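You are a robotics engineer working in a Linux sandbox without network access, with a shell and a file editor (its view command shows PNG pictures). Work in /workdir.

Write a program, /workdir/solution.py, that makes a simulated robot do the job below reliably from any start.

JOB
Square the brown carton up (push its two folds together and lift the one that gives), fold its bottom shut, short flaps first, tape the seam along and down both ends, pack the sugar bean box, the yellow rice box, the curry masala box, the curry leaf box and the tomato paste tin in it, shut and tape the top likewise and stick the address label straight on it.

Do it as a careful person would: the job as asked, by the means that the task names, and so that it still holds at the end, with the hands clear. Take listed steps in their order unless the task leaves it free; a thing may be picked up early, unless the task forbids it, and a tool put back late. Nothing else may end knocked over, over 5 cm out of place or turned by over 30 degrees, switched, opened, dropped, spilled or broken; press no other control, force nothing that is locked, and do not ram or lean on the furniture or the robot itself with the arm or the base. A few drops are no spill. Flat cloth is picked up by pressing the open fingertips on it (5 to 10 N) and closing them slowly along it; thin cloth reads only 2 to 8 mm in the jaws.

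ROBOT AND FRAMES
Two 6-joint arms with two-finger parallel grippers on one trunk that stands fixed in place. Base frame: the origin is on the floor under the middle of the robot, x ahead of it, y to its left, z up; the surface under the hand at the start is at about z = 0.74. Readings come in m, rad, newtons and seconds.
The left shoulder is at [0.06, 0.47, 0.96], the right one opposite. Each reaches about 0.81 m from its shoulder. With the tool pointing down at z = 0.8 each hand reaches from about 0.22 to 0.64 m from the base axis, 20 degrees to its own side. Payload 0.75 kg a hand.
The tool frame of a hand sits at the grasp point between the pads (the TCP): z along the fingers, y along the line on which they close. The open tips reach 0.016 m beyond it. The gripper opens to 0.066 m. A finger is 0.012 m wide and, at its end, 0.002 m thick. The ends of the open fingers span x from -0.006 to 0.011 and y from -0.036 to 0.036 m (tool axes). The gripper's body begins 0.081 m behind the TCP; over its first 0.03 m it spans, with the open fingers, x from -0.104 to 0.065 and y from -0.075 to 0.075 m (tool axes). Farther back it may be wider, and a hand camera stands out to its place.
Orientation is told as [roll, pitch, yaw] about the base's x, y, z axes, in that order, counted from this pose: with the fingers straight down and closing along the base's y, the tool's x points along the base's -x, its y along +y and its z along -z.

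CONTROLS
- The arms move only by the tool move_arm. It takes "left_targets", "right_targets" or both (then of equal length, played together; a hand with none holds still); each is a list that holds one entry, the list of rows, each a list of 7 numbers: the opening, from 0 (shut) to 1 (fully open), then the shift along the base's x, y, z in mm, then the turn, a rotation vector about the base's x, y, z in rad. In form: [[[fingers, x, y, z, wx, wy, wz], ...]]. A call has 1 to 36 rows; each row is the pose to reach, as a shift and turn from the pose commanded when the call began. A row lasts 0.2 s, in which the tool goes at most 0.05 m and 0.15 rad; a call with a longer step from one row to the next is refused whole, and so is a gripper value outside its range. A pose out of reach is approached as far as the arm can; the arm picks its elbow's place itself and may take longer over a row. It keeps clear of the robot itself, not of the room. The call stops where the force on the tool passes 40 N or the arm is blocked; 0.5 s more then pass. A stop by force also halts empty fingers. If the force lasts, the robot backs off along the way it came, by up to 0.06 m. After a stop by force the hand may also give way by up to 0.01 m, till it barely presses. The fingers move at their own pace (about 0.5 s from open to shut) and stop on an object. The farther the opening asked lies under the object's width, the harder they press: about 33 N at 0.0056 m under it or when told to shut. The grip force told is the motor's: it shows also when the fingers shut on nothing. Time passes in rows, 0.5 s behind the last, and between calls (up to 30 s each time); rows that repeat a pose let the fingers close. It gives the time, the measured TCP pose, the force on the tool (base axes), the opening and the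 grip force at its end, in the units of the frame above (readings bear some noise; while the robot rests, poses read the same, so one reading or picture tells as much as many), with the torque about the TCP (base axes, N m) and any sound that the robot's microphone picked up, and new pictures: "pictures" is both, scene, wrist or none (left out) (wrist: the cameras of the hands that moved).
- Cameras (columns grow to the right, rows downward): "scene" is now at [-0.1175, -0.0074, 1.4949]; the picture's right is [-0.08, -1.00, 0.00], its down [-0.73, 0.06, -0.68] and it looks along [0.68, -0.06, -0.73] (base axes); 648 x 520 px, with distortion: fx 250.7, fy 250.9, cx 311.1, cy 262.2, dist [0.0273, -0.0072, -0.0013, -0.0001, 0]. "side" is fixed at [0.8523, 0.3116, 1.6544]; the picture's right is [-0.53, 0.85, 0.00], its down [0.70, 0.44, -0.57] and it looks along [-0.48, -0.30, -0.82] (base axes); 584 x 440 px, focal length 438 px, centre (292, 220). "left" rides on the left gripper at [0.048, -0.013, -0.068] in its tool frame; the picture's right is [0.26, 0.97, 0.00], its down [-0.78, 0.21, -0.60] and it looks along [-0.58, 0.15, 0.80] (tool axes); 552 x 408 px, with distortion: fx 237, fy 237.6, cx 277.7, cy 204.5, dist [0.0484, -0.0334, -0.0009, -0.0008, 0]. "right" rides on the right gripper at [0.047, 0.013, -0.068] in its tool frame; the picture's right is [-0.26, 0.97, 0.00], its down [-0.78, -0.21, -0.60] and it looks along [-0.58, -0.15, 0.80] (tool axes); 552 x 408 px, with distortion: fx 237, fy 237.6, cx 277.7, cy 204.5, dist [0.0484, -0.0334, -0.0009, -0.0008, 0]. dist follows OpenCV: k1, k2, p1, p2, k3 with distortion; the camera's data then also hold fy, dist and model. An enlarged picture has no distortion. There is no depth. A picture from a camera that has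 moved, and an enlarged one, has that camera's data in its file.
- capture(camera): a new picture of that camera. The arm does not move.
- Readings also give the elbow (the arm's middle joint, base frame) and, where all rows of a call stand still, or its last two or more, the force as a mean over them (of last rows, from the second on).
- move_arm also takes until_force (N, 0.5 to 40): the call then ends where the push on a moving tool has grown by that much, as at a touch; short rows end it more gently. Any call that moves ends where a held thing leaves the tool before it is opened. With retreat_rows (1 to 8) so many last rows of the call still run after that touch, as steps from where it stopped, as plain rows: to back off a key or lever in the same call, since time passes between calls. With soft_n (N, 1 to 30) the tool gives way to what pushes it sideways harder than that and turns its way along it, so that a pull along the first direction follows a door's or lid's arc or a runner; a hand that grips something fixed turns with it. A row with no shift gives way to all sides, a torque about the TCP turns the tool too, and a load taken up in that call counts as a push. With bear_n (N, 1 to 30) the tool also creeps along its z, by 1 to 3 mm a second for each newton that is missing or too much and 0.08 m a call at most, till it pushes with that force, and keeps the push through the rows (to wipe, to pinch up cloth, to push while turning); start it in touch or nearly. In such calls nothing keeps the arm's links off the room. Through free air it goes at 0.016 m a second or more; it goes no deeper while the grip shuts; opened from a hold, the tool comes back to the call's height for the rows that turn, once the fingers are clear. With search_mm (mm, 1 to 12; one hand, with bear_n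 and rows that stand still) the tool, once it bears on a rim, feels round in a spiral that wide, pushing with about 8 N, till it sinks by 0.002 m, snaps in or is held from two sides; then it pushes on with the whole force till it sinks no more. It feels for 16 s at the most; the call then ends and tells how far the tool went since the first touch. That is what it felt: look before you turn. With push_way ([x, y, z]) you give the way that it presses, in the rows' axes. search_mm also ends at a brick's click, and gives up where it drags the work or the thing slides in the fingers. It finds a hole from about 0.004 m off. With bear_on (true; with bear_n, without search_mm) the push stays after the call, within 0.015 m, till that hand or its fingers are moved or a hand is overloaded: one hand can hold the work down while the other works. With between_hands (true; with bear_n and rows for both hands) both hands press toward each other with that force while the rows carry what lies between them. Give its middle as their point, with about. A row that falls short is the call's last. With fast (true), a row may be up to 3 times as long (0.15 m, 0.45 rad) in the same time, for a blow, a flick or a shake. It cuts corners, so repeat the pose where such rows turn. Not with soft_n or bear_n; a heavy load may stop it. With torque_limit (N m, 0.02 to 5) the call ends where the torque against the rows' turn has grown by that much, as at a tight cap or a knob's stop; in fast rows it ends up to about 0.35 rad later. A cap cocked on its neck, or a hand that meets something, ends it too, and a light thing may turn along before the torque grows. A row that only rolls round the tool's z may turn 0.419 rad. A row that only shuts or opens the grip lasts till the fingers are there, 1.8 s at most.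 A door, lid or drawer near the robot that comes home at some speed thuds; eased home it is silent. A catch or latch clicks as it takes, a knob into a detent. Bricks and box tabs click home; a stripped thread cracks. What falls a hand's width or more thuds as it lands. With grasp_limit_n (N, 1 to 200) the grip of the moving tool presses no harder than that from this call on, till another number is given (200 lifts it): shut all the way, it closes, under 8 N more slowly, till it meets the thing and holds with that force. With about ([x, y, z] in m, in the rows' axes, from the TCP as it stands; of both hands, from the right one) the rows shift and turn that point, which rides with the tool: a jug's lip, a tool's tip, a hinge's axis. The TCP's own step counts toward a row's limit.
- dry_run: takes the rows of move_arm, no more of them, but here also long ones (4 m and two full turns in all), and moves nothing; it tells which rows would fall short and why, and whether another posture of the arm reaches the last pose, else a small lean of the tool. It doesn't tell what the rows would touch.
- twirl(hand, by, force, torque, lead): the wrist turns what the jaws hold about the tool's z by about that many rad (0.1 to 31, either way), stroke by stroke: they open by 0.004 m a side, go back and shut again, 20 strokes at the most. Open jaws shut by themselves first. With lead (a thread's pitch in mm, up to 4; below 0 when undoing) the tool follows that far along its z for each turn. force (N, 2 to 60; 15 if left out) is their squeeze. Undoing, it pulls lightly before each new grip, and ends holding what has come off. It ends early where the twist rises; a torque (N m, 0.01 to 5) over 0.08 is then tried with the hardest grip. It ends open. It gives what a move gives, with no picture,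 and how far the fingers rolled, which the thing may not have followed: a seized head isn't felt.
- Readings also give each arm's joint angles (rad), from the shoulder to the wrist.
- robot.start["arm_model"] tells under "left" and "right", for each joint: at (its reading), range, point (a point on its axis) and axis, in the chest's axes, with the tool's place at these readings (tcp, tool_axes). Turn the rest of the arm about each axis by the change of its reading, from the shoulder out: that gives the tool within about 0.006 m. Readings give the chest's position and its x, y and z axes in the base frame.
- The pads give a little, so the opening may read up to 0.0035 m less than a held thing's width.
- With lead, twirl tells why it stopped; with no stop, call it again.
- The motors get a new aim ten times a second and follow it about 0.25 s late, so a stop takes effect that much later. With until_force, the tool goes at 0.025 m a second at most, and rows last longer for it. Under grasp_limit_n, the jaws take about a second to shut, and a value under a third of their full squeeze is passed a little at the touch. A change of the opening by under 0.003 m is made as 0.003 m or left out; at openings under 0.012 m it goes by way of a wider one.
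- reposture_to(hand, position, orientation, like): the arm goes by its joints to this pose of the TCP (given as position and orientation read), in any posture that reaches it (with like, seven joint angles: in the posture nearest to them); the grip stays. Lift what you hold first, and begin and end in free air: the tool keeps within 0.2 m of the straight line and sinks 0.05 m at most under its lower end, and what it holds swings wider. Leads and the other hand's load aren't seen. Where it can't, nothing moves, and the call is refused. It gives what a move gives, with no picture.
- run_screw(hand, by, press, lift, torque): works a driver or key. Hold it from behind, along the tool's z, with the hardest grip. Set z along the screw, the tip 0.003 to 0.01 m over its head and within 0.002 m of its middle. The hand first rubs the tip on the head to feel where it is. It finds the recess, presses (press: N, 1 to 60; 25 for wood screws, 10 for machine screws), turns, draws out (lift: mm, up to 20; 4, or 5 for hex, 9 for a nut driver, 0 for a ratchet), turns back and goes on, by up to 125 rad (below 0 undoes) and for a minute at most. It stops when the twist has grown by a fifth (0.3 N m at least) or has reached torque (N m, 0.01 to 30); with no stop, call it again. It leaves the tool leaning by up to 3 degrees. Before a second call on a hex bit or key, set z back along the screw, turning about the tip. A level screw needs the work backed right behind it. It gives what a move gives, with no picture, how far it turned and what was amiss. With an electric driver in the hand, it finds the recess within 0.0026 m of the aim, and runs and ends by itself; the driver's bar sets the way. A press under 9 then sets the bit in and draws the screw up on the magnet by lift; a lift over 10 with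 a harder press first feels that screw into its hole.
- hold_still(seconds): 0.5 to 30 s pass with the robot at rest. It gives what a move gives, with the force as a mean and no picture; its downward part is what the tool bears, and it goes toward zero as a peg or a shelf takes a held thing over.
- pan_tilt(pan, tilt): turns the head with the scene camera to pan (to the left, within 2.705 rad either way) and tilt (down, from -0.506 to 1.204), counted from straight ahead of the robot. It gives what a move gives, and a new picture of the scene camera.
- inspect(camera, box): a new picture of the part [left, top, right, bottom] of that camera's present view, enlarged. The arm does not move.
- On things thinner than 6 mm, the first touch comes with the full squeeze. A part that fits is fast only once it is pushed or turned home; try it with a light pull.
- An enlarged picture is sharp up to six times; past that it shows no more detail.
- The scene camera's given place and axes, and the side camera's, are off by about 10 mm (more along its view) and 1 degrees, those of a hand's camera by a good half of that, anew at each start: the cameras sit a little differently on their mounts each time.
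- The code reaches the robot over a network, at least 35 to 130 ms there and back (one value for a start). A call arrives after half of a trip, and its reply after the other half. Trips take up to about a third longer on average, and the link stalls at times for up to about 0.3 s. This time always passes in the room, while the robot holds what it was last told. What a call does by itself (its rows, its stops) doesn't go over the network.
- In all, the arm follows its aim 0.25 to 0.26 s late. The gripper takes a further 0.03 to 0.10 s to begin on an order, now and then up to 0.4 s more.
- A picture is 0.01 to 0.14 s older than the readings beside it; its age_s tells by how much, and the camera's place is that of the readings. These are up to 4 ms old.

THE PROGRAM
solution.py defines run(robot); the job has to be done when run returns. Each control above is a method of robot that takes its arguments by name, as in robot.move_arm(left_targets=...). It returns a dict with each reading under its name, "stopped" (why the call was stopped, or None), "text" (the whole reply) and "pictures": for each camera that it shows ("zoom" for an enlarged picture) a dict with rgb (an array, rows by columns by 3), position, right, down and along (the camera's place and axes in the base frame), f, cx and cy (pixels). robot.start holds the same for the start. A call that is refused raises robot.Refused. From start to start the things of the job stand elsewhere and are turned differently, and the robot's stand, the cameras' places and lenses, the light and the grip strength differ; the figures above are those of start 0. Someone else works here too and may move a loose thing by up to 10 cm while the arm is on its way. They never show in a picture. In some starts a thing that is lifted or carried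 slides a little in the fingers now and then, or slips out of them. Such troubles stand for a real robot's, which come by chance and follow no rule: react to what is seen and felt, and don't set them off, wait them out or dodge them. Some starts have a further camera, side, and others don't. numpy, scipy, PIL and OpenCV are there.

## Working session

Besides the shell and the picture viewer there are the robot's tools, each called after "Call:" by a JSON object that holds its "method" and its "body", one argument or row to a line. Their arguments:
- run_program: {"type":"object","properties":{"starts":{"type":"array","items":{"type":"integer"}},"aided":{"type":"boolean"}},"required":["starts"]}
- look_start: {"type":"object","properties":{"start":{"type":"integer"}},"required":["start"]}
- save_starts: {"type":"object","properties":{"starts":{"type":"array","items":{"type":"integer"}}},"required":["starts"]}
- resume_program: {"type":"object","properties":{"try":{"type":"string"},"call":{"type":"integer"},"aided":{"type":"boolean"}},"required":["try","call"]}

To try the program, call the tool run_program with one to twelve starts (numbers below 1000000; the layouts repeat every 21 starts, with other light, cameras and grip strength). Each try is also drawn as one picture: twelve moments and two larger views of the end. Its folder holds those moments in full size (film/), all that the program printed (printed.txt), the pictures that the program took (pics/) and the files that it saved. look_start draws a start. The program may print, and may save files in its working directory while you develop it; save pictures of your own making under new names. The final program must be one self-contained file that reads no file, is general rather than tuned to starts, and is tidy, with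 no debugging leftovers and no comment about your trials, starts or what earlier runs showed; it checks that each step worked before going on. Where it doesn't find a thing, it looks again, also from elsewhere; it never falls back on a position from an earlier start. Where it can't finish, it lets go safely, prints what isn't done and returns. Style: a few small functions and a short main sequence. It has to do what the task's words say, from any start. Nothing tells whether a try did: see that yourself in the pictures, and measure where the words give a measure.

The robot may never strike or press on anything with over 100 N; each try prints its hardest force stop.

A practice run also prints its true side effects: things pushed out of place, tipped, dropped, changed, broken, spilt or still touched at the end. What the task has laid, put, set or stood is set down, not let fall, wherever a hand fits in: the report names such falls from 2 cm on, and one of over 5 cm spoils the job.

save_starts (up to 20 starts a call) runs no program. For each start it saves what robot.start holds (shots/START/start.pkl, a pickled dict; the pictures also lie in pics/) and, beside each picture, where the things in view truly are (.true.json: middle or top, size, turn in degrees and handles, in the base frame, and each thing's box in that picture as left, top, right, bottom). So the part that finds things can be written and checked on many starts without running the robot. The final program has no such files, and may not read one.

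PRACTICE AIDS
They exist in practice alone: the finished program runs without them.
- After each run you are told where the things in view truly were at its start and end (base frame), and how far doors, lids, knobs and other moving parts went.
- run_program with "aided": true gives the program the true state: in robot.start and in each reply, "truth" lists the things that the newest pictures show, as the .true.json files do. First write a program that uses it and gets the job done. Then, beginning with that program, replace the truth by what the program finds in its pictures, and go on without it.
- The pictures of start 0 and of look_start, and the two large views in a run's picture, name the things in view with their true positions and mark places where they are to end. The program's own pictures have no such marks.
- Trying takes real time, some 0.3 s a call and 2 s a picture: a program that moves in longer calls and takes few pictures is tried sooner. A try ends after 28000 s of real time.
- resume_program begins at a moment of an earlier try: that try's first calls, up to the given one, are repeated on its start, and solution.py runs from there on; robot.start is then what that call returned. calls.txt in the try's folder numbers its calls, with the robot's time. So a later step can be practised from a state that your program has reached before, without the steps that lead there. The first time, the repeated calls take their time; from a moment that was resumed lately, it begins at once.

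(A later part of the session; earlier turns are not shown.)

Call:
{"method": "run_program", "body": {
  "starts": [0,4,9,10],
  "aided": true
}}

```text
start 0: the program ran to its end; ended at 312 s after 252 calls; force stops 0; side effects: none; picture: runs/076_start0/film.png
truly, at the start (base frame, m): brown carton middle [0.35, -0.03, 0.742], turned -81.0 degrees; sugar bean box middle [0.329, 0.158, 0.761], turned 20.0 degrees; brown carton inside top [0.306, -0.037, 0.828], turned -81.0 degrees; yellow rice box middle [0.282, 0.334, 0.761], turned -127.0 degrees; curry masala box middle [0.521, 0.071, 0.755], turned 15.0 degrees; curry leaf box middle [0.45, 0.199, 0.754], turned -3.0 degrees; tomato paste tin middle [0.252, -0.398, 0.759], turned -117.0 degrees; address label middle [0.581, 0.265, 0.815], turned -123.0 degrees; brown carton left wall middle [0.344, 0.005, 0.749], turned to 2.0 degrees (shut 90.0, open 0.0); brown carton front bottom flap middle [0.257, -0.045, 0.742], turned to 0.0 degrees (shut 90.0, open 0.0); brown carton left bottom flap middle [0.255, -0.01, 0.749], turned to 0.0 degrees (shut 90.0, open 0.0); brown carton back wall middle [0.378, -0.197, 0.752], turned to 178.0 degrees (shut 90.0, open 0.0); brown carton left top flap middle [0.433, 0.02, 0.749], turned to 0.0 degrees (shut 90.0, open 0.0); brown carton front top flap middle [0.442, -0.014, 0.742], turned to 0.0 degrees (shut 90.0, open 0.0); brown carton back bottom flap middle [0.285, -0.213, 0.752], turned to 0.0 degrees (shut 90.0, open 0.0); brown carton back top flap middle [0.47, -0.182, 0.752], turned to 0.0 degrees (shut 90.0, open 0.0)
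truly, at the end (base frame, m): brown carton middle [0.372, -0.013, 0.742], turned -88.0 degrees; sugar bean box middle [0.394, 0.298, 0.761], turned 19.0 degrees; brown carton inside top [0.327, -0.014, 0.828], turned -88.0 degrees; yellow rice box middle [0.282, 0.334, 0.761], turned -127.0 degrees; curry masala box middle [0.52, 0.415, 0.755], turned 15.0 degrees; curry leaf box middle [0.45, 0.199, 0.754], turned -3.0 degrees; tomato paste tin middle [0.252, -0.398, 0.759], turned -117.0 degrees; address label middle [0.581, 0.265, 0.815], turned -123.0 degrees; red tape gun middle [0.436, -0.388, 0.769], turned 19.0 degrees; brown carton right bottom flap middle [0.287, -0.133, 0.828], turned to 0.0 degrees (shut 90.0, open 0.0); brown carton right wall middle [0.377, -0.13, 0.829], turned to 93.1 degrees (shut 90.0, open 0.0); brown carton left wall middle [0.366, 0.114, 0.828], turned to 93.1 degrees (shut 90.0, open 0.0); brown carton left bottom flap middle [0.276, 0.11, 0.828], turned to 0.0 degrees (shut 90.0, open 0.0); brown carton left top flap middle [0.456, 0.118, 0.828], turned to 0.0 degrees (shut 90.0, open 0.0); brown carton right top flap middle [0.467, -0.126, 0.828], turned to 0.1 degrees (shut 90.0, open 0.0); label feeder middle [0.603, 0.251, 0.777], turned -123.0 degrees
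truly, parts that move: brown carton left wall turns from 90 (shut) to 0 (open) degrees: 2 at the start, 2 to 135 on the way, 93.1 at the end; brown carton front bottom flap turns from 90 (shut) to 0 (open) degrees: 0 at the start, 0 to 0.1 on the way, 0.1 at the end; brown carton left bottom flap turns from 90 (shut) to 0 (open) degrees: 0 at the start, 0 to 0 on the way, 0 at the end; brown carton back wall turns from 90 (shut) to 0 (open) degrees: 178 at the start, 45 to 178 on the way, 86.9 at the end; brown carton left top flap turns from 90 (shut) to 0 (open) degrees: 0 at the start, 0 to 0 on the way, 0 at the end; brown carton front top flap turns from 90 (shut) to 0 (open) degrees: 0 at the start, 0 to 0 on the way, 0 at the end; brown carton back bottom flap turns from 90 (shut) to 0 (open) degrees: 0 at the start, 0 to 0.2 on the way, 0.2 at the end; brown carton back top flap turns from 90 (shut) to 0 (open) degrees: 0 at the start, 0 to 0.2 on the way, 0.2 at the end

start 4: the program ran to its end; ended at 307 s after 231 calls; force stops 4, the hardest at 44 N; side effects: none; picture: runs/076_start4/film.png
truly, at the start (base frame, m): sugar bean box middle [0.268, 0.277, 0.761], turned 145.0 degrees; brown carton inside top [0.298, -0.04, 0.828], turned -70.0 degrees; yellow rice box middle [0.376, 0.425, 0.761], turned -30.0 degrees; curry masala box middle [0.588, 0.07, 0.755], turned 70.0 degrees; curry leaf box middle [0.427, 0.285, 0.754], turned -133.0 degrees; tomato paste tin middle [0.271, -0.335, 0.759], turned -90.0 degrees; address label middle [0.56, 0.312, 0.815], turned -76.0 degrees; label feeder middle [0.586, 0.318, 0.777], turned -76.0 degrees; brown carton left bottom flap middle [0.243, -0.022, 0.749], turned to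 0.0 degrees (shut 90.0, open 0.0); brown carton front bottom flap middle [0.251, -0.056, 0.742], turned to 0.0 degrees (shut 90.0, open 0.0); brown carton left wall middle [0.328, 0.008, 0.749], turned to 2.0 degrees (shut 90.0, open 0.0); brown carton back bottom flap middle [0.308, -0.216, 0.752], turned to 0.0 degrees (shut 90.0, open 0.0); brown carton back wall middle [0.397, -0.185, 0.752], turned to 178.0 degrees (shut 90.0, open 0.0); brown carton left top flap middle [0.412, 0.039, 0.749], turned to 0.0 degrees (shut 90.0, open 0.0); brown carton front top flap middle [0.428, 0.007, 0.742], turned to 0.0 degrees (shut 90.0, open 0.0); brown carton back top flap middle [0.485, -0.153, 0.752], turned to 0.0 degrees (shut 90.0, open 0.0)
truly, at the end (base frame, m): brown carton middle [0.392, 0.012, 0.742], turned -94.0 degrees; sugar bean box middle [0.268, 0.277, 0.761], turned 145.0 degrees; brown carton inside top [0.347, 0.016, 0.828], turned -94.0 degrees; yellow rice box middle [0.376, 0.425, 0.761], turned -30.0 degrees; curry masala box middle [0.588, 0.07, 0.755], turned 70.0 degrees; curry leaf box middle [0.427, 0.285, 0.754], turned -133.0 degrees; tomato paste tin middle [0.271, -0.335, 0.759], turned -90.0 degrees; address label middle [0.56, 0.312, 0.815], turned -76.0 degrees; red tape gun middle [0.378, -0.417, 0.769], turned 9.0 degrees; brown carton left bottom flap middle [0.312, 0.146, 0.828], turned to 0.0 degrees (shut 90.0, open 0.0); brown carton left wall middle [0.401, 0.139, 0.828], turned to 93.2 degrees (shut 90.0, open 0.0); brown carton right wall middle [0.383, -0.104, 0.829], turned to 93.2 degrees (shut 90.0, open 0.0); label feeder middle [0.586, 0.318, 0.777], turned -76.0 degrees; brown carton right bottom flap middle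 [0.293, -0.097, 0.828], turned to 0.0 degrees (shut 90.0, open 0.0); brown carton left top flap middle [0.491, 0.132, 0.828], turned to 0.0 degrees (shut 90.0, open 0.0); brown carton right top flap middle [0.472, -0.111, 0.828], turned to 0.0 degrees (shut 90.0, open 0.0)
truly, parts that move: brown carton left bottom flap turns from 90 (shut) to 0 (open) degrees: 0 at the start, 0 to 0 on the way, 0 at the end; brown carton front bottom flap turns from 90 (shut) to 0 (open) degrees: 0 at the start, 0 to 0.1 on the way, 0 at the end; brown carton left wall turns from 90 (shut) to 0 (open) degrees: 2 at the start, 2 to 135 on the way, 93.2 at the end; brown carton back bottom flap turns from 90 (shut) to 0 (open) degrees: 0 at the start, 0 to 0.2 on the way, 0.2 at the end; brown carton back wall turns from 90 (shut) to 0 (open) degrees: 178 at the start, 45 to 178 on the way, 86.8 at the end; brown carton left top flap turns from 90 (shut) to 0 (open) degrees: 0 at the start, 0 to 0 on the way, 0 at the end; brown carton front top flap turns from 90 (shut) to 0 (open) degrees: 0 at the start, 0 to 0 on the way, 0 at the end; brown carton back top flap turns from 90 (shut) to 0 (open) degrees: 0 at the start, 0 to 0.2 on the way, 0.2 at the end

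start 9: the program ran to its end; ended at 310 s after 251 calls; force stops 0; side effects: none; picture: runs/076_start9/film.png
truly, at the start (base frame, m): sugar bean box middle [0.403, 0.212, 0.761], turned 164.0 degrees; brown carton inside top [0.455, 0.022, 0.828], turned -96.0 degrees; yellow rice box middle [0.307, 0.378, 0.761], turned 59.0 degrees; curry masala box middle [0.444, 0.353, 0.755], turned -50.0 degrees; curry leaf box middle [0.578, 0.324, 0.754], turned 99.0 degrees; tomato paste tin middle [0.314, -0.283, 0.759], turned -123.0 degrees; address label middle [0.688, 0.211, 0.815], turned -108.0 degrees; brown carton back bottom flap middle [0.387, -0.141, 0.752], turned to 0.0 degrees (shut 90.0, open 0.0); brown carton front bottom flap middle [0.406, 0.028, 0.742], turned to 0.0 degrees (shut 90.0, open 0.0); brown carton left bottom flap middle [0.414, 0.062, 0.749], turned to 0.0 degrees (shut 90.0, open 0.0); brown carton back wall middle [0.481, -0.151, 0.752], turned to 178.0 degrees (shut 90.0, open 0.0); brown carton left wall middle [0.503, 0.052, 0.749], turned to 2.0 degrees (shut 90.0, open 0.0); brown carton back top flap middle [0.574, -0.162, 0.752], turned to 0.0 degrees (shut 90.0, open 0.0); red tape gun middle [0.425, -0.352, 0.769], turned 12.0 degrees; brown carton right top flap middle [0.566, -0.196, 0.745], turned to -0.0 degrees (shut 90.0, open 0.0); brown carton front top flap middle [0.593, 0.007, 0.742], turned to 0.0 degrees (shut 90.0, open 0.0)
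truly, at the end (base frame, m): brown carton middle [0.466, 0.059, 0.742], turned -108.0 degrees; sugar bean box middle [0.518, 0.421, 0.761], turned 164.0 degrees; brown carton inside top [0.423, 0.073, 0.828], turned -108.0 degrees; yellow rice box middle [0.307, 0.378, 0.761], turned 59.0 degrees; curry masala box middle [0.444, 0.353, 0.755], turned -50.0 degrees; curry leaf box middle [0.578, 0.324, 0.754], turned 99.0 degrees; tomato paste tin middle [0.314, -0.283, 0.759], turned -123.0 degrees; address label middle [0.688, 0.211, 0.815], turned -108.0 degrees; red tape gun middle [0.425, -0.352, 0.769], turned 12.0 degrees; brown carton left bottom flap middle [0.418, 0.206, 0.829], turned to 1.3 degrees (shut 90.0, open 0.0); brown carton back bottom flap middle [0.379, 0.096, 0.915], turned to 0.2 degrees (shut 90.0, open 0.0); brown carton left wall middle [0.504, 0.18, 0.828], turned to 93.0 degrees (shut 90.0, open 0.0); brown carton back wall middle [0.468, 0.068, 0.915], turned to 87.0 degrees (shut 90.0, open 0.0); brown carton left top flap middle [0.589, 0.152, 0.829], turned to 1.3 degrees (shut 90.0, open 0.0); brown carton right wall middle [0.43, -0.053, 0.829], turned to 93.0 degrees (shut 90.0, open 0.0); brown carton right top flap middle [0.516, -0.08, 0.828], turned to 0.0 degrees (shut 90.0, open 0.0)
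truly, parts that move: brown carton back bottom flap turns from 90 (shut) to 0 (open) degrees: 0 at the start, 0 to 0.2 on the way, 0.2 at the end; brown carton front bottom flap turns from 90 (shut) to 0 (open) degrees: 0 at the start, 0 to 2.8 on the way, 1.3 at the end; brown carton left bottom flap turns from 90 (shut) to 0 (open) degrees: 0 at the start, 0 to 1.3 on the way, 1.3 at the end; brown carton back wall turns from 90 (shut) to 0 (open) degrees: 178 at the start, 45 to 178 on the way, 87 at the end; brown carton left wall turns from 90 (shut) to 0 (open) degrees: 2 at the start, 2 to 135 on the way, 93 at the end; brown carton back top flap turns from 90 (shut) to 0 (open) degrees: 0 at the start, -7.1 to 0.2 on the way, -1.2 at the end; brown carton right top flap turns from 90 (shut) to 0 (open) degrees: -0 at the start, -0 to -0 on the way, 0 at the end; brown carton front top flap turns from 90 (shut) to 0 (open) degrees: 0 at the start, 0 to 0 on the way, 0 at the end

start 10: the program crashed; ended at 93 s after 84 calls; force stops 1, the hardest at 49 N; side effects: pk carton back is still touched; pk carton left is still touched; picture: runs/076_start10/film.png
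truly, at the start (base frame, m): brown carton middle [0.336, 0.034, 0.742], turned -99.0 degrees; sugar bean box middle [0.259, 0.241, 0.761], turned 100.0 degrees; brown carton inside top [0.292, 0.041, 0.828], turned -99.0 degrees; yellow rice box middle [0.412, 0.359, 0.761], turned 23.0 degrees; curry masala box middle [0.549, 0.122, 0.755], turned -90.0 degrees; curry leaf box middle [0.425, 0.263, 0.754], turned 8.0 degrees; tomato paste tin middle [0.266, -0.374, 0.759], turned -97.0 degrees; address label middle [0.546, 0.312, 0.815], turned -83.0 degrees; brown carton back wall middle [0.309, -0.133, 0.752], turned to 178.0 degrees (shut 90.0, open 0.0); brown carton back bottom flap middle [0.216, -0.118, 0.752], turned to 0.0 degrees (shut 90.0, open 0.0); brown carton front bottom flap middle [0.243, 0.049, 0.742], turned to 0.0 degrees (shut 90.0, open 0.0); brown carton left wall middle [0.341, 0.069, 0.749], turned to 2.0 degrees (shut 90.0, open 0.0); brown carton left bottom flap middle [0.252, 0.083, 0.749], turned to 0.0 degrees (shut 90.0, open 0.0); brown carton back top flap middle [0.401, -0.148, 0.752], turned to 0.0 degrees (shut 90.0, open 0.0); brown carton front top flap middle [0.428, 0.019, 0.742], turned to 0.0 degrees (shut 90.0, open 0.0); brown carton left top flap middle [0.43, 0.055, 0.749], turned to 0.0 degrees (shut 90.0, open 0.0)
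truly, at the end (base frame, m): brown carton middle [0.337, 0.034, 0.744], turned -99.0 degrees; sugar bean box middle [0.259, 0.241, 0.761], turned 100.0 degrees; brown carton inside top [0.293, 0.04, 0.831], turned -99.0 degrees; yellow rice box middle [0.412, 0.359, 0.761], turned 23.0 degrees; curry masala box middle [0.549, 0.122, 0.755], turned -90.0 degrees; curry leaf box middle [0.425, 0.263, 0.754], turned 8.0 degrees; tomato paste tin middle [0.266, -0.374, 0.759], turned -97.0 degrees; address label middle [0.546, 0.312, 0.815], turned -83.0 degrees; brown carton left wall middle [0.343, 0.069, 0.751], turned to 2.0 degrees (shut 90.0, open 0.0); brown carton back wall middle [0.31, -0.134, 0.751], turned to 178.0 degrees (shut 90.0, open 0.0); brown carton left bottom flap middle [0.254, 0.083, 0.751], turned to 0.0 degrees (shut 90.0, open 0.0); brown carton back bottom flap middle [0.217, -0.119, 0.751], turned to 0.0 degrees (shut 90.0, open 0.0); brown carton front bottom flap middle [0.244, 0.049, 0.744], turned to 0.0 degrees (shut 90.0, open 0.0); brown carton left top flap middle [0.431, 0.054, 0.751], turned to -0.0 degrees (shut 90.0, open 0.0); brown carton back top flap middle [0.402, -0.149, 0.751], turned to -0.0 degrees (shut 90.0, open 0.0); brown carton front top flap middle [0.43, 0.019, 0.744], turned to 0.0 degrees (shut 90.0, open 0.0)
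truly, parts that move: brown carton back wall turns from 90 (shut) to 0 (open) degrees: 178 at the start, 178 to 178 on the way, 178 at the end; brown carton back bottom flap turns from 90 (shut) to 0 (open) degrees: 0 at the start, 0 to 0 on the way, 0 at the end; brown carton front bottom flap turns from 90 (shut) to 0 (open) degrees: 0 at the start, 0 to 0 on the way, 0 at the end; brown carton left wall turns from 90 (shut) to 0 (open) degrees: 2 at the start, 2 to 2 on the way, 2 at the end; brown carton left bottom flap turns from 90 (shut) to 0 (open) degrees: 0 at the start, 0 to 0 on the way, 0 at the end; brown carton back top flap turns from 90 (shut) to 0 (open) degrees: 0 at the start, 0 to 0 on the way, -0 at the end; brown carton front top flap turns from 90 (shut) to 0 (open) degrees: 0 at the start, 0 to 0 on the way, 0 at the end; brown carton left top flap turns from 90 (shut) to 0 (open) degrees: 0 at the start, 0 to 0 on the way, -0 at the end
Traceback (most recent call last):
  File "solution.py", line 2076, in run
    job=go(robot,None,0); trials(job,((.012,0),(.012,.002),(.012,-.002),(.018,0))); square_up(job); log('DONE')
                          ~~~~~~^^^^^^^^^^^^^^^^^^^^^^^^^^^^^^^^^^^^^^^^^^^^^^^^^^
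  File "solution.py", line 2065, in trials
    rig=job.rig; make_room(job)
                 ~~~~~~~~~^^^^^
  File "solution.py", line 1054, in make_room
    rig.move({arm: way[1:2] for arm, way in ways.items()}, speed=0.04); rig.show('press')  #D
    ~~~~~~~~^^^^^^^^^^^^^^^^^^^^^^^^^^^^^^^^^^^^^^^^^^^^^^^^^^^^^^^^^^
  File "solution.py", line 352, in move
    self.play(rows, **options)
    ~~~~~~~~~^^^^^^^^^^^^^^^^^
  File "solution.py", line 335, in play
    raise Failed(reply['stopped'] or 'a pose was out of reach')
<run_path>.Failed: stopped in row 5 (right hand): the force on the tool passed its limit at 49 N (the readings are from after the stop); the commanded pose is now the measured one
```

```bash
cd /workdir; for s in 0 4 9 10; do echo == $s; grep -E "^room|press|slid|TRIAL|STOP|TROUBLE|22:.* r |87 " runs/076_start$s/log.txt | cut -c1-150; done; grep -B11 -m3 TRIAL runs/076_start4/log.txt | cut -c1-130
```

```text
== 0
room [ 0.3693 -0.1103 -1.4007] [ 0.      0.02   -0.0873] ['curry masala box', 'sugar bean box']
[119] press l p[0.323 0.034 0.766] dp[-1 -1  9] dR[-0.5  0.  -0.2] f[-7 11 19] w0.0 q[1.  0.7 1.6 0.2 0.6 2.6]
[119] press r p[ 0.375 -0.261  0.768] dp[ 0  1 11] dR[ 0.5 -0.2  0.2] f[-11 -10  31] w0.0 q[0.4 0.5 2.1 0.5 0.6 1.4]
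slid [ 0.0041 -0.0035 -0.0164]
TRIAL (0.012, 0) 0.0023 13.7
TRIAL (0.012, 0.002) 0.0024 13.5
TRIAL (0.012, -0.002) 0.0004 2.0
TRIAL (0.018, 0) 0.002 13.1
room [ 0.3751 -0.0518 -1.5326] [0. 0. 0.] []
slid [-0.0001 -0.      0.0002]
0.0023 0.0187 [ 0.0004  0.     -0.0059] [-5.3 13.5 14.8] [ -5.7 -25.8   4.1]
[243] 22: 0.0046 r p[ 0.37  -0.249  0.809] dp[  6 -15  -2] dR[-1.2  0.2 -0.9] f[ -1 -17  -1] w0.0 q[0.5 0.3 2.1 0.4 0.7 1.7]
[244] 87 l p[0.351 0.127 0.776] dp[ 3  7 -5] dR[0.9 0.5 0.4] f[ 4  5 -5] w0.0 q[0.7 0.5 2.  1.1 0.5 1.3]
[244] 87 r p[ 0.367 -0.147  0.926] dp[ 6  1 15] dR[ 1.6 -1.3 -0.8] f[-3 -6 13] w0.0 q[0.7 0.2 1.8 0.3 1.  2.1]
== 4
room [ 0.3706 -0.1036 -1.2208] [ 0.02    0.06   -0.1745] []
[84] press l p[0.299 0.03  0.766] dp[-1 -1  9] dR[-0.2  0.3 -0.2] f[-8 12 19] w0.0 q[1.1 0.6 1.7 0.1 0.5 2.9]
[84] press r p[ 0.404 -0.251  0.768] dp[ 1  0 11] dR[ 0.4 -0.5  0.2] f[-7 -8 29] w0.0 q[0.4 0.5 1.9 0.4 0.7 1.3]
slid [ 0.003  -0.0035 -0.0034]
[96]  STOP stopped in row 3 (left hand): the force on the tool passed its limit at 43 N (the readings are from after the stop); the commanded
TRIAL 0.012 0 failed stopped in row 3 (left hand): the force on the tool passed its limit at 43 N (th
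[108]  STOP stopped in row 4 (left hand): the force on the tool passed its limit at 44 N (the readings are from after the stop); the commanded
TRIAL 0.012 0.002 failed stopped in row 4 (left hand): the force on the tool passed its limit at 44 N (th
[120]  STOP stopped in row 3 (left hand): the force on the tool passed its limit at 40 N (the readings are from after the stop); the commanded
TRIAL 0.012 -0.002 failed stopped in row 3 (left hand): the force on the tool passed its limit at 40 N (th
[132]  STOP stopped in row 5 (left hand): the force on the tool passed its limit at 40 N (the readings are from after the stop); the commanded
TRIAL 0.018 0 failed stopped in row 5 (left hand): the force on the tool passed its limit at 40 N (th
room [ 0.3936 -0.0473 -1.3986] [-0.02    0.     -0.2618] []
[154] press l p[0.348 0.095 0.766] dp[ 0 -2  9] dR[-0.2 -0.  -0.3] f[-7 10 19] w0.0 q[0.9 0.6 1.8 0.3 0.5 2.4]
[154] press r p[ 0.4   -0.197  0.768] dp[ 1  2 11] dR[ 0.5 -0.6  0.2] f[-10 -10  28] w0.0 q[0.6 0.6 1.9 0.4 0.7 1.6]
slid [ 0.0065 -0.002   0.0075]
[175] 22: 0.0005 l p[0.387 0.183 0.756] dp[ 9 10  2] dR[ 0.2 -0.6  0.8] f[ 4 10  6] w0.0 q[0.6 0.6 1.9 0.5 0.6 1.7]
[175] 22: 0.0005 r p[ 0.348 -0.248  0.803] dp[  2 -17  -7] dR[-1.7  0.9 -0.9] f[ -3 -24  -3] w0.0 q[0.5 0.3 2.2 0.4 0.6 1.9]
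[177] TROUBLE the carton did not open attempt:1149 raise_fold:1129
room [ 0.3836 -0.0353 -1.6624] [0. 0. 0.] []
slid [-0.  0. -0.]
[222] 22: 0.0047 r p[ 0.352 -0.229  0.809] dp[  4 -15  -3] dR[-1.3  0.5 -0.5] f[ -2 -20   0] w0.0 q[0.6 0.3 2.1 0.4 0.6 2. ]
[223] 87 l p[0.384 0.149 0.779] dp[ 5  9 -3] dR[ 0.8 -0.1  0.7] f[ 5  5 -4] w0.0 q[0.6 0.6 1.9 1.  0.6 1.3]
[223] 87 r p[ 0.362 -0.126  0.927] dp[ 6  3 15] dR[ 1.6 -1.6 -0.4] f[-2 -6 11] w0.0 q[0.8 0.2 1.7 0.2 0.9 2.3]
== 9
room [ 0.4912 -0.0678 -1.6848] [-0.04    0.06   -0.0873] ['sugar bean box']
[99] press l p[0.488 0.084 0.765] dp[0 0 9] dR[-0.1  0.1  0.1] f[-9  9 13] w0.0 q[0.7 0.9 1.1 0.3 1.  2. ]
[99] press r p[ 0.455 -0.212  0.769] dp[ 1  3 13] dR[ 0.6 -0.6  0.3] f[-9 -6 22] w0.0 q[0.5 0.6 1.7 0.4 0.7 1.9]
slid [ 0.0048 -0.0053 -0.0084]
TRIAL (0.012, 0) -0.0001 2.0
TRIAL (0.012, 0.002) 0.0015 12.2
[156] down r p[ 0.387 -0.21   0.757] dp[-1 -2  3] dR[0.1 0.4 0.2] f[-7 -6 16] w0.0 q[0.6 0.5 2.  0.4 0.5 2. ]
TRIAL (0.012, -0.002) -0.0002 2.0
0.0274 0.0173 [-0.0087 -0.0001 -0.0059] [-1.8 19.7  7. ] [-11.7 -23.2   9.6]
TRIAL (0.018, 0) 0.0007 8.8
room [ 0.4764  0.0397 -1.8216] [0. 0. 0.] []
slid [-0.0001  0.      0.0004]
[242] 22: 0.0033 r p[ 0.42  -0.148  0.806] dp[  3 -16  -7] dR[-1.8  1.  -0.9] f[ -5 -15  -1] w0.0 q[0.7 0.5 1.7 0.2 0.7 2.3]
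[243] 87 l p[0.504 0.228 0.777] dp[ 3 12 -5] dR[0.8 0.1 0.9] f[ 7  5 -5] w0.0 q[0.3 0.8 1.5 0.7 1.  1.2]
[243] 87 r p[ 0.443 -0.048  0.928] dp[ 5  0 15] dR[ 1.2 -1.  -0.3] f[-5 -8 10] w0.0 q[0.8 0.6 1.1 0.2 1.1 2.6]
[243]  fbf=0 kbf=0 kw=87 lbf=0 ltf=1 lw=93 rbf=-0 rtf=0 ([0.486, 0.097, 0.759], -103.0, 8)
[251]  kbf=0 kw=87 lbf=1 ltf=1 lw=93 rtf=0 rw=93 ([0.466, 0.059, 0.742], -108.0, 0)
== 10
room [ 0.3266 -0.0458 -1.7253] [0.04   0.     0.1745] []
[84]  STOP stopped in row 5 (right hand): the force on the tool passed its limit at 49 N (the readings are from after the stop); the commande
DONE
room [ 0.3706 -0.1036 -1.2208] [ 0.02    0.06   -0.1745] []
still flat 0.0002 0.98
[84] press l p[0.299 0.03  0.766] dp[-1 -1  9] dR[-0.2  0.3 -0.2] f[-8 12 19] w0.0 q[1.1 0.6 1.7 0.1 0.5 2.9]
[84] press r p[ 0.404 -0.251  0.768] dp[ 1  0 11] dR[ 0.4 -0.5  0.2] f[-7 -8 29] w0.0 q[0.4 0.5 1.9 0.4 0.7 1.3]
slid [ 0.003  -0.0035 -0.0034]
[88]  kbf=0 kw=178 rbf=0 ([0.378, 0.035, 0.742], -81.0, 0)
still flat 0.0001 1.0
[95] down l p[0.331 0.178 0.756] dp[-4  2  3] dR[ 0.7  0.8 -0.5] f[-13  15  25] w0.0 q[0.7 0.5 2.1 0.4 0.4 2.1]
[95] down r p[ 0.41  -0.276  0.755] dp[-3  0  1] dR[-0.3  0.6  0.2] f[-6 -4 10] w0.0 q[0.4 0.5 1.9 0.5 0.7 1.4]
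[96]  STOP stopped in row 3 (left hand): the force on the tool passed its limit at 43 N (the readings are from after the stop); th
TRIAL 0.012 0 failed stopped in row 3 (left hand): the force on the tool passed its limit at 43 N (th
[98]  fbf=0 kbf=0 kw=178 lbf=0 ltf=0 lw=2 rbf=0 ([0.378, 0.035, 0.742], -81.0, 0)
still flat 0.0 1.0
[107] down l p[0.336 0.178 0.756] dp[1 3 2] dR[ 0.2  0.2 -0. ] f[-7 10 20] w0.0 q[0.7 0.5 2.1 0.4 0.4 2.1]
[107] down r p[ 0.409 -0.28   0.755] dp[-4 -3  1] dR[-0.5  1.  -0. ] f[-16 -10  28] w0.0 q[0.4 0.5 1.9 0.5 0.7 1.4]
[108]  STOP stopped in row 4 (left hand): the force on the tool passed its limit at 44 N (the readings are from after the stop); t
TRIAL 0.012 0.002 failed stopped in row 4 (left hand): the force on the tool passed its limit at 44 N (th
[110]  fbf=0 kbf=0 kw=178 lbf=0 ltf=0 lw=2 rbf=0 ([0.378, 0.035, 0.742], -81.0, 0)
still flat 0.0 1.0
[119] down l p[0.333 0.176 0.756] dp[-2  1  2] dR[ 0.1  0.4 -0.3] f[-12  16  26] w0.0 q[0.7 0.5 2.1 0.5 0.4 2.1]
[119] down r p[ 0.408 -0.279  0.755] dp[-5 -2  1] dR[-0.2  0.6  0.5] f[-13  -8  17] w0.0 q[0.4 0.5 2.  0.5 0.7 1.4]
[120]  STOP stopped in row 3 (left hand): the force on the tool passed its limit at 40 N (the readings are from after the stop); t
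TRIAL 0.012 -0.002 failed stopped in row 3 (left hand): the force on the tool passed its limit at 40 N (th
```

```bash
cd /workdir && ls && wc -l src/*.py && cat b.sh final.sh && cat src/a_core.py
```

```text
__pycache__
b.sh
crop.py
dev
final.sh
l.sh
mont.py
names.py
pics
runs
shots
solution.py
src
start0
sum.sh
tmp
walls.py
  443 src/a_core.py
  359 src/b_vision.py
  187 src/c_eyes.py
  315 src/d_erect.py
  215 src/e_tape.py
   74 src/f_turn.py
  203 src/g_pack.py
  133 src/h_label.py
   35 src/i_main.py
  108 src/z_dbg.py
 2072 total
#!/bin/bash
# b.sh [ck|None] [until] [snap]   dev build
cd /workdir; ck=${1:-None}; [[ $ck != None && $ck != {* ]] && ck="'$ck'"
(cat src/[a-z]_*.py; printf "SNAP=${3:-1}\ndef run(robot): go(robot,$ck,${2:-99})\n") > solution.py && python3 -m py_compile solution.py
#!/bin/bash
cd /workdir; cat src/[a-y]_*.py | grep -v '#D$' > solution.py && python3 -m py_compile solution.py && python3 -m pyflakes solution.py 2>/dev/null; wc -l solution.py
"""Erect a carton, tape its bottom, pack it, tape its top and label it."""
import contextlib
import copy
import itertools
import re

import cv2
import numpy as np
from scipy.spatial.transform import Rotation

X, Y, Z = np.eye(3)
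TABLE = 0.74
DOWN = np.diag([-1.0, 1.0, -1.0])
TIP, JAWS = 0.0165, 0.066
ROW_TIME = 0.2
SHOULDER, PARKED = np.array([[0.06, -0.47, 0.96], [0.33, -0.42, 1.05]])
NO_LOAD = (0.0, np.zeros(3))
JOINT_LIMITS = np.array([[-1.2, 1.7], [-1.81, 1.22], [0.04, 3.10], [-3.05, 3.05], [-1.83, 2.19], [-3.05, 3.05]])
JOINT_STIFFNESS = np.array([250.0, 270.0, 250.0, 80.0, 120.0, 60.0])


class Failed(Exception):
    """A step of the job could not be done."""


# ---------------------------------------------------------------- geometry

def vec(*values):
    return np.array(values, float)


def norm(v):
    return float(np.linalg.norm(v))


def unit(v):
    return np.asarray(v, float) / np.linalg.norm(v)


def turn(rotation_vector):
    return Rotation.from_rotvec(rotation_vector).as_matrix()


def rot(axis, degrees):
    return turn(unit(axis) * np.radians(degrees))


def rotvec(R):
    return Rotation.from_matrix(R).as_rotvec()


def tool(along, closing):
    """Tool axes with the fingers pointing along one direction and closing along another."""
    z = unit(along)
    y = unit(closing - np.dot(closing, z) * z)
    return np.column_stack([np.cross(y, z), y, z])


def facing(along, closing, side=Z):
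    """Of the two tool postures for these directions, the one with the hand's wide side (its -x) towards the given side."""
    return min((tool(along, s * closing) for s in (1, -1)), key=lambda R: R[:, 0] @ side)


def by_tip(tip, R, x=0.005):
    """The tool pose that puts the fingertips at a point; x picks a place across their 12 mm."""
    return tip - R @ vec(x, 0, TIP), R


def between(a, b, share):
    return a[0] + share * (b[0] - a[0]), turn(share * rotvec(b[1] @ a[1].T)) @ a[1]


def apart(a, b, metres, radians):
    """The distance of two poses, counted in steps of the given size."""
    return max(norm(b[0] - a[0]) / metres, norm(rotvec(b[1] @ a[1].T)) / radians)


def heading(yaw):
    return vec(np.cos(yaw), np.sin(yaw), 0)


def about_y(a):
    c, s = np.cos(a), np.sin(a)
    return np.array([[c, 0, s], [0, 1, 0], [-s, 0, c]])


def about_z(a):
    c, s = np.cos(a), np.sin(a)
    return np.array([[c, -s, 0], [s, c, 0], [0, 0, 1]])


def wrap(a, period=2 * np.pi):
    return (a + period / 2) % period - period / 2


# ---------------------------------------------------------------- arms

def chain(side, q):
    """Tool position and axes, and the points and axes of the six joints (side: 1 right, -1 left)."""
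    shoulder = SHOULDER * [1, side, 1]
    upper = about_z(side * q[0]) @ about_y(q[1])
    elbow = shoulder + upper @ vec(0.0595, 0, 0.3)
    fore = upper @ about_y(q[2])
    wrist = elbow + 0.3 * fore[:, 2]
    hand = fore @ about_z(side * q[3]) @ about_y(q[4])
    points = np.array([shoulder, shoulder, elbow, wrist, wrist, wrist])
    axes = np.array([side * Z, upper[:, 1], upper[:, 1], side * fore[:, 2], hand[:, 1], side * hand[:, 2]])
    return wrist + 0.1998 * hand[:, 2], hand @ about_z(side * q[5]), points, axes


def joints_for(side, p, R, near=None):
    """Joint angles for a tool pose; of the two wrist postures, the one nearer to the given angles."""
    d = p - 0.1998 * R[:, 2] - SHOULDER * [1, side, 1]
    upper, offset = np.hypot(0.0595, 0.3), np.arctan2(0.0595, 0.3)
    waist = np.arctan2(d[1], d[0])
    bend = np.arccos(np.clip((d @ d - upper ** 2 - 0.09) / (0.6 * upper), -1, 1))
    lean = np.arctan2(np.hypot(d[0], d[1]), d[2]) - np.arctan2(0.3 * np.sin(bend), upper + 0.3 * np.cos(bend))
    M = (about_z(waist) @ about_y(lean + bend)).T @ R
    options = [vec(side * waist, lean - offset, bend + offset, side * np.arctan2(f * M[1, 2], f * M[0, 2]),
                   f * np.arccos(np.clip(M[2, 2], -1, 1)), side * np.arctan2(f * M[2, 1], -f * M[2, 0]))
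               for f in (1, -1)]
    if near is None:
        return options[0]
    return min((near + wrap(q - near) for q in options), key=lambda q: norm(q - near))


class Arm:
    """One arm, with a model of how far its soft joints trail their command."""

    def __init__(self, name, side):
        self.name, self.side, self.shoulder = name, side, SHOULDER * [1, side, 1]
        self.grip = 1.0
        self.offset = np.zeros(6)
        self.way = np.zeros(6)
        self.trim = np.zeros(6)
        self.load = NO_LOAD
        self.friction = vec(0.003, 0.018, 0.0075, 0.002, 0.003, 0.003)
        self.sag = vec(0, 0.0031, 0.0012, 0.012, 0.006, 0)
        self.doubt = [np.diag([(0.4 * f) ** 2, (0.3 * s) ** 2]) for f, s in zip(self.friction, self.sag)]

    def read(self, reply):
        n = self.name
        self.read_p = vec(*reply[n + '_position'])
        self.read_R = Rotation.from_euler('xyz', reply[n + '_orientation']).as_matrix() @ DOWN
        coarse = np.delete(vec(*reply[n + '_joint angles']), 2)
        fine = joints_for(self.side, self.read_p, self.read_R, coarse)
        self.q = (fine if np.abs(fine - coarse).max() < 0.008 else coarse) + self.offset
        self.p, self.R = chain(self.side, self.q)[:2]
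        self.force = vec(*reply[n + '_contact_force'])
        self.width = reply[n + '_gripper_width']

    def rezero(self, offset):
        change, self.offset = offset - self.offset, offset
        self.q = self.q + change
        self.p, self.R = chain(self.side, self.q)[:2]
        self.aim_at(self.aim_q + change)

    def outward(self, at):
        """The level direction from the shoulder to a point."""
        return unit((at - self.shoulder) * [1, 1, 0])

    def margin(self, q):
        """How far (rad) a posture is from joint limits and from a stretched elbow."""
        q = q - self.offset
        return min((q - JOINT_LIMITS[:, 0]).min(), (JOINT_LIMITS[:, 1] - q).min(), q[2] - 0.35)

    def follow(self, poses, q):
        """Joint angles along straight lines through the poses from posture q, and the margin of that way."""
        way, worst = [], self.margin(q)
        for pose in poses:
            start = chain(self.side, q)[:2]
            count = int(apart(start, pose, 0.03, 0.12)) + 1
            for t in np.arange(1, count + 1) / count:
                last, q = q, joints_for(self.side, *between(start, pose, t), q)
                worst = min(worst, self.margin(q), max(0.6 - np.abs(q - last).max(), 0.03))
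            way.append(q)
        return way, worst

    def posture(self, poses, allowed=lambda q: True):
        """The wrist posture at the first pose from which all the poses are best reached, and its margin."""
        q = joints_for(self.side, *poses[0])
        options = [q, wrap(q * [1, 1, 1, 1, -1, 1] + [0, 0, 0, np.pi, 0, np.pi])]
        margins = [self.follow(poses, q)[1] if allowed(q) else -1 for q in options]
        best = int(np.argmax([min(m, 0.3) - 0.01 * np.abs(q[[3, 5]]).sum() for m, q in zip(margins, options)]))
        return options[best], margins[best]

    def terms(self, q, way):
        """Per joint: friction term, own weight's torque, and the give under what the hand carries."""
        p, R, points, axes = chain(self.side, q)

        def torque(weight, at):
            return np.einsum('ij,ij->i', axes, np.cross(at - points, weight * Z))

        own = (torque(3.9, points[2]) * [1, 1, 0, 0, 0, 0]
               + torque(9.8, (points[2] + points[3]) / 2) * [1, 1, 1, 0, 0, 0] + torque(8.8, p - 0.12 * R[:, 2]))
        carried = torque(self.load[0], p + R @ self.load[1])
        drag = way * vec(1, 0.62 + 0.06 * abs(own[1] + carried[1]), 1, 1, 1, 1)
        return drag, own, carried / JOINT_STIFFNESS

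    def lead(self, q, way):
        """How far the command has to lie beyond the joint angles wanted."""
        drag, own, give = self.terms(q, way)
        return self.friction * drag + self.sag * own + give

    def command(self, q, way):
        return chain(self.side, q - self.offset + self.lead(q, way) + self.trim)[:2]

    def observed_lead(self):
        return joints_for(self.side, *self.sent, self.q) + self.offset - self.q

    def learn(self, moved):
        """Refine the joint model after a move through free air."""
        miss = self.observed_lead() - self.lead(self.q, self.way)
        drag, own, _ = self.terms(self.q, self.way)
        for i in np.flatnonzero(moved & (np.abs(miss) < 0.025)):
            h = vec(drag[i], own[i])
            gain = self.doubt[i] @ h / (h @ self.doubt[i] @ h + 0.003 ** 2)
            self.friction[i] += gain[0] * miss[i]
            self.sag[i] += gain[1] * miss[i]
            self.doubt[i] = self.doubt[i] - np.outer(gain, h @ self.doubt[i])

    def aim_at(self, q):
        self.aim_q = q
        self.aim_p, self.aim_R = chain(self.side, q)[:2]

    def lag(self, way):
        """How far the arm is held back in a direction; it presses with about 1.2 N for each millimetre."""
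        return (self.aim_p - self.p) @ way

    def holds(self, thickness):
        return self.grip == 0 and abs(self.width - thickness) < min(0.6 * thickness, 0.008)

    def resume_from_reading(self):
        """After a stop the command is not told; take it from where the arm rests."""
        self.way, self.trim = np.zeros(6), np.zeros(6)
        self.aim_at(self.q)
        self.sent = self.command(self.q, self.way)


def lay_rows(paths, speed, spin):
    """Cut each arm's waypoints (position, axes, grip; None keeps a value) into rows of joint angles and grip."""
    now = {a: (a.aim_p, a.aim_R, a.grip, a.aim_q) for a in paths}
    rows = {a: [] for a in paths}
    for k in range(max(map(len, paths.values()))):
        goal, count = {}, 1.0
        for a, path in paths.items():
            given = tuple(path[min(k, len(path) - 1)]) + (None, None)
            goal[a] = tuple(old if new is None else new for new, old in zip(given[:3], now[a]))
            count = max(count, apart(now[a], goal[a], speed * ROW_TIME, spin * ROW_TIME))
        count = int(np.ceil(count - 1e-6))
        for a in paths:
            q = now[a][3]
            for t in np.arange(1, count + 1) / count:
                q = joints_for(a.side, *between(now[a], goal[a], t), q)
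                rows[a].append((q, goal[a][2]))
            now[a] = (*goal[a], q)
    return rows


def next_call(rows):
    """The commands of one call, in steps that the robot accepts: (poses, their row, how many rows are done by then)."""
    now, steps = {a: a.sent for a in rows[0]}, []
    for k, row in enumerate(rows):
        goal = {a: a.command(q, way) for a, (q, _, way) in row.items()}
        count = int(max(apart(now[a], goal[a], 0.049, 0.148) for a in row)) + 1
        steps += [({a: between(now[a], goal[a], n / count) for a in row}, row, k + n // count) for n in range(1, count + 1)]
        now = goal
    return steps[:int(np.ceil(len(steps) / np.ceil(len(steps) / 36)))]


class Rig:
    """The robot: both arms and the cameras."""

    def __init__(self, robot):
        self.robot = robot
        self.left, self.right = Arm('left', -1), Arm('right', 1)
        self.arms = (self.left, self.right)
        self.sounds = ''
        self.note(robot.start)
        for arm in self.arms:
            arm.resume_from_reading()

    def note(self, reply):
        if 'left_position' in reply:
            for arm in self.arms:
                arm.read(reply)
        self.sounds += ' '.join(re.findall(r'heard: .*', reply['text']))
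        return reply

    def call(self, name, **arguments):
        return self.note(getattr(self.robot, name)(**arguments))

    def assume(self, arm, q):
        """Go to a posture through free air, by an absolute pose, so that the command is known exactly."""
        try:
            self.reposture(arm, q)
        except self.robot.Refused:
            raised = joints_for(arm.side, PARKED * [1, arm.side, 1], DOWN)[:3]
            for goal in (np.r_[raised, arm.aim_q[3:]], np.r_[raised, q[3:]], q):
                self.sweep(arm, goal)

    def reposture(self, arm, q):
        arm.way, arm.trim = np.zeros(6), np.zeros(6)
        p, R = arm.command(q, arm.way)
        self.call('reposture_to', hand=arm.name, position=p.tolist(), like=np.insert(q, 2, 0).tolist(),
                  orientation=Rotation.from_matrix(R @ DOWN).as_euler('xyz').tolist())
        arm.sent = (p, R)
        arm.aim_at(q)

    def park(self, *arms):
        for arm in arms or self.arms:
            if not self.parked(arm):
                self.assume(arm, joints_for(arm.side, PARKED * [1, arm.side, 1], DOWN))

    def parked(self, arm):
        return apart((arm.aim_p, arm.aim_R), (PARKED * [1, arm.side, 1], DOWN), 0.001, 0.01) < 1

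    def play(self, rows, **options):
        """Send each arm's rows of (joint angles, grip, friction way); go on after a row that falls a little short."""
        rows = [dict(zip(rows, row)) for row in zip(*rows.values())]
        while rows:
            steps = next_call(rows)
            targets = {a.name + '_targets': [[[float(row[a][1]), *(1000 * (poses[a][0] - a.sent[0])).tolist(),
                                               *rotvec(poses[a][1] @ a.sent[1].T).tolist()] for poses, row, _ in steps]]
                       for a in rows[0]}
            reply = self.call('move_arm', **targets, **options)
            short = re.findall(r'(left|right) hand out of reach.*?row (\d+).*?short by ([\d.]+) m', reply['text'])
            poses, row, done = steps[min((int(n) for _, n, _ in short), default=len(steps)) - 1]
            for a, (q, a.grip, a.way) in row.items():
                a.sent = a.command(a.q, a.way) if any(name == a.name for name, _, _ in short) else poses[a]
                a.aim_at(joints_for(a.side, *chain(a.side, q)[:2], a.q))
            if reply['stopped'] or any(float(metres) > 0.035 for _, _, metres in short):
                for a in row:
                    a.resume_from_reading()
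                raise Failed(reply['stopped'] or 'a pose was out of reach')
            rows = rows[max(done, 1) if short else done:]

    def move(self, paths, speed=0.2, spin=0.7, hold=0, free=False, **options):
        """Move the arms through their waypoints together; free says that they touch nothing at the end."""
        rows, travel = {}, {}
        for arm, laid in lay_rows(paths, speed, spin).items():
            q0, way, run = arm.aim_q, arm.way, np.zeros(6)
            rows[arm] = []
            for q, grip in laid + laid[-1:] * hold:
                step = q - q0
                run = np.where(step * run < 0, step, run + step)
                q0, way = q, np.clip(way + step / 0.0015, -1, 1)
                rows[arm].append((q, grip, way))
            travel[arm] = np.abs(run) > 0.03
            if free:
                arm.trim = np.zeros(6)
        self.play(rows, **options)
        if free:
            for arm in paths:
                arm.learn(travel[arm])

    def sweep(self, arm, q):
        """Go straight by the joints, which may take the wrist through its stretched posture."""
        change = q - arm.aim_q
        count = int(np.abs(change * [2, 2, 2, 1, 1, 1]).max() / 0.1) + 1
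        arm.trim = np.zeros(6)
        self.play({arm: [(q - k / count * change, arm.grip, np.sign(change)) for k in reversed(range(count))]})
        if norm(arm.q - q) > 0.3:
            raise Failed(f'the {arm.name} arm did not reach its posture')

    def go(self, arm, p=None, R=None, grip=None, **options):
        self.move({arm: [(p, R, grip)]}, **options)

    def shift(self, arm, d, **options):
        self.go(arm, arm.aim_p + d, **options)

    def glide(self, arm, p, R, like=None):
        """Through free air: straight where the wrist allows it, else by the joints."""
        (q,), margin = arm.follow([(p, R)], arm.aim_q)
        if margin > 0.05 and (like is None or norm(q - like) < 0.1):
            self.go(arm, p, R, speed=0.25, free=True)
        else:
            self.assume(arm, arm.posture([(p, R)])[0] if like is None else like)

    def reach(self, arm, poses, grip=None, height=1.08):
        """Travel above everything to the first of the poses, in a posture that suits them all."""
        p, R = poses[0]
        above = vec(p[0], p[1], max(height, p[2]))
        q, margin = arm.posture(poses)
        if margin < 0:
            raise Failed(f'the {arm.name} hand cannot reach {np.round(p, 2)}')
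        if arm.aim_p[2] < height - 0.01:
            self.glide(arm, vec(arm.aim_p[0], arm.aim_p[1], height), arm.aim_R)
        if grip is not None and grip != arm.grip:
            self.go(arm, grip=grip)
        high = joints_for(arm.side, above, R, q)
        self.glide(arm, above, R, high if arm.margin(high) > 0.05 else None)
        self.glide(arm, p, R, q)

    def settle(self, *arms, within=0.0015, tries=2):
        """In free air, take out what is left of the joints' lag."""
        for _ in range(tries):
            rows = {}
            for a in arms:
                if norm(a.aim_p - a.p) > within or norm(rotvec(a.aim_R @ a.R.T)) > 8 * within:
                    error = a.aim_q - a.q
                    way = np.where(np.abs(error) > 0.0015, np.sign(error), a.way)
                    seen = a.observed_lead() - a.lead(a.q, a.way)
                    a.trim = np.where(way * a.way > 0, seen, 0.3 * seen).clip(-0.03, 0.03)
                    rows[a] = [(a.aim_q, a.grip, way)] * 2
            if rows:
                self.play(rows)

    def pinch(self, ways, thickness):
        """Bring the open fingers along their ways, shut them, and check that they hold something so thick."""
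        self.move(ways, speed=0.06, free=True)
        self.settle(*ways)
        if any(norm(arm.aim_p - arm.p) > 0.012 for arm in ways):
            raise Failed('the fingers did not get to what they were to grip')
        self.move({arm: [(None, None, 0)] for arm in ways}, hold=4)
        self.show('pinch', *ways)  #D
        if not all(arm.holds(thickness) for arm in ways):
            raise Failed('the fingers missed what they were to grip')

    def withdraw(self, *arms):
        """Let go, draw the hands back and up, and park them."""
        arms = [arm for arm in arms or self.arms if not self.parked(arm)]
        for arm in arms:
            self.go(arm, grip=min(arm.width / JAWS + 0.3, 1), hold=2, grasp_limit_n=200)
            arm.load = NO_LOAD
        for arm in arms:
            for way in (-0.05 * arm.aim_R[:, 2], 0.05 * Z, 0.05 * Z, 0.05 * Z):
                if arm.aim_p[2] < 1.07 and arm.follow([(arm.aim_p + way, arm.aim_R)], arm.aim_q)[1] > 0.03:
                    with contextlib.suppress(Failed):
                        self.shift(arm, way, speed=0.08)
        for arm in arms:
            self.park(arm)

    def retry(self, step, *arms, tries=3):
        """Do a step; if it fails, withdraw the arms and begin it anew."""
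        for left in reversed(range(tries)):
            try:
                return step()
            except (Failed, self.robot.Refused) as trouble:
                self.trouble(trouble)  #D
                if not left:
                    raise Failed(trouble) from None
                self.withdraw(*arms)
```

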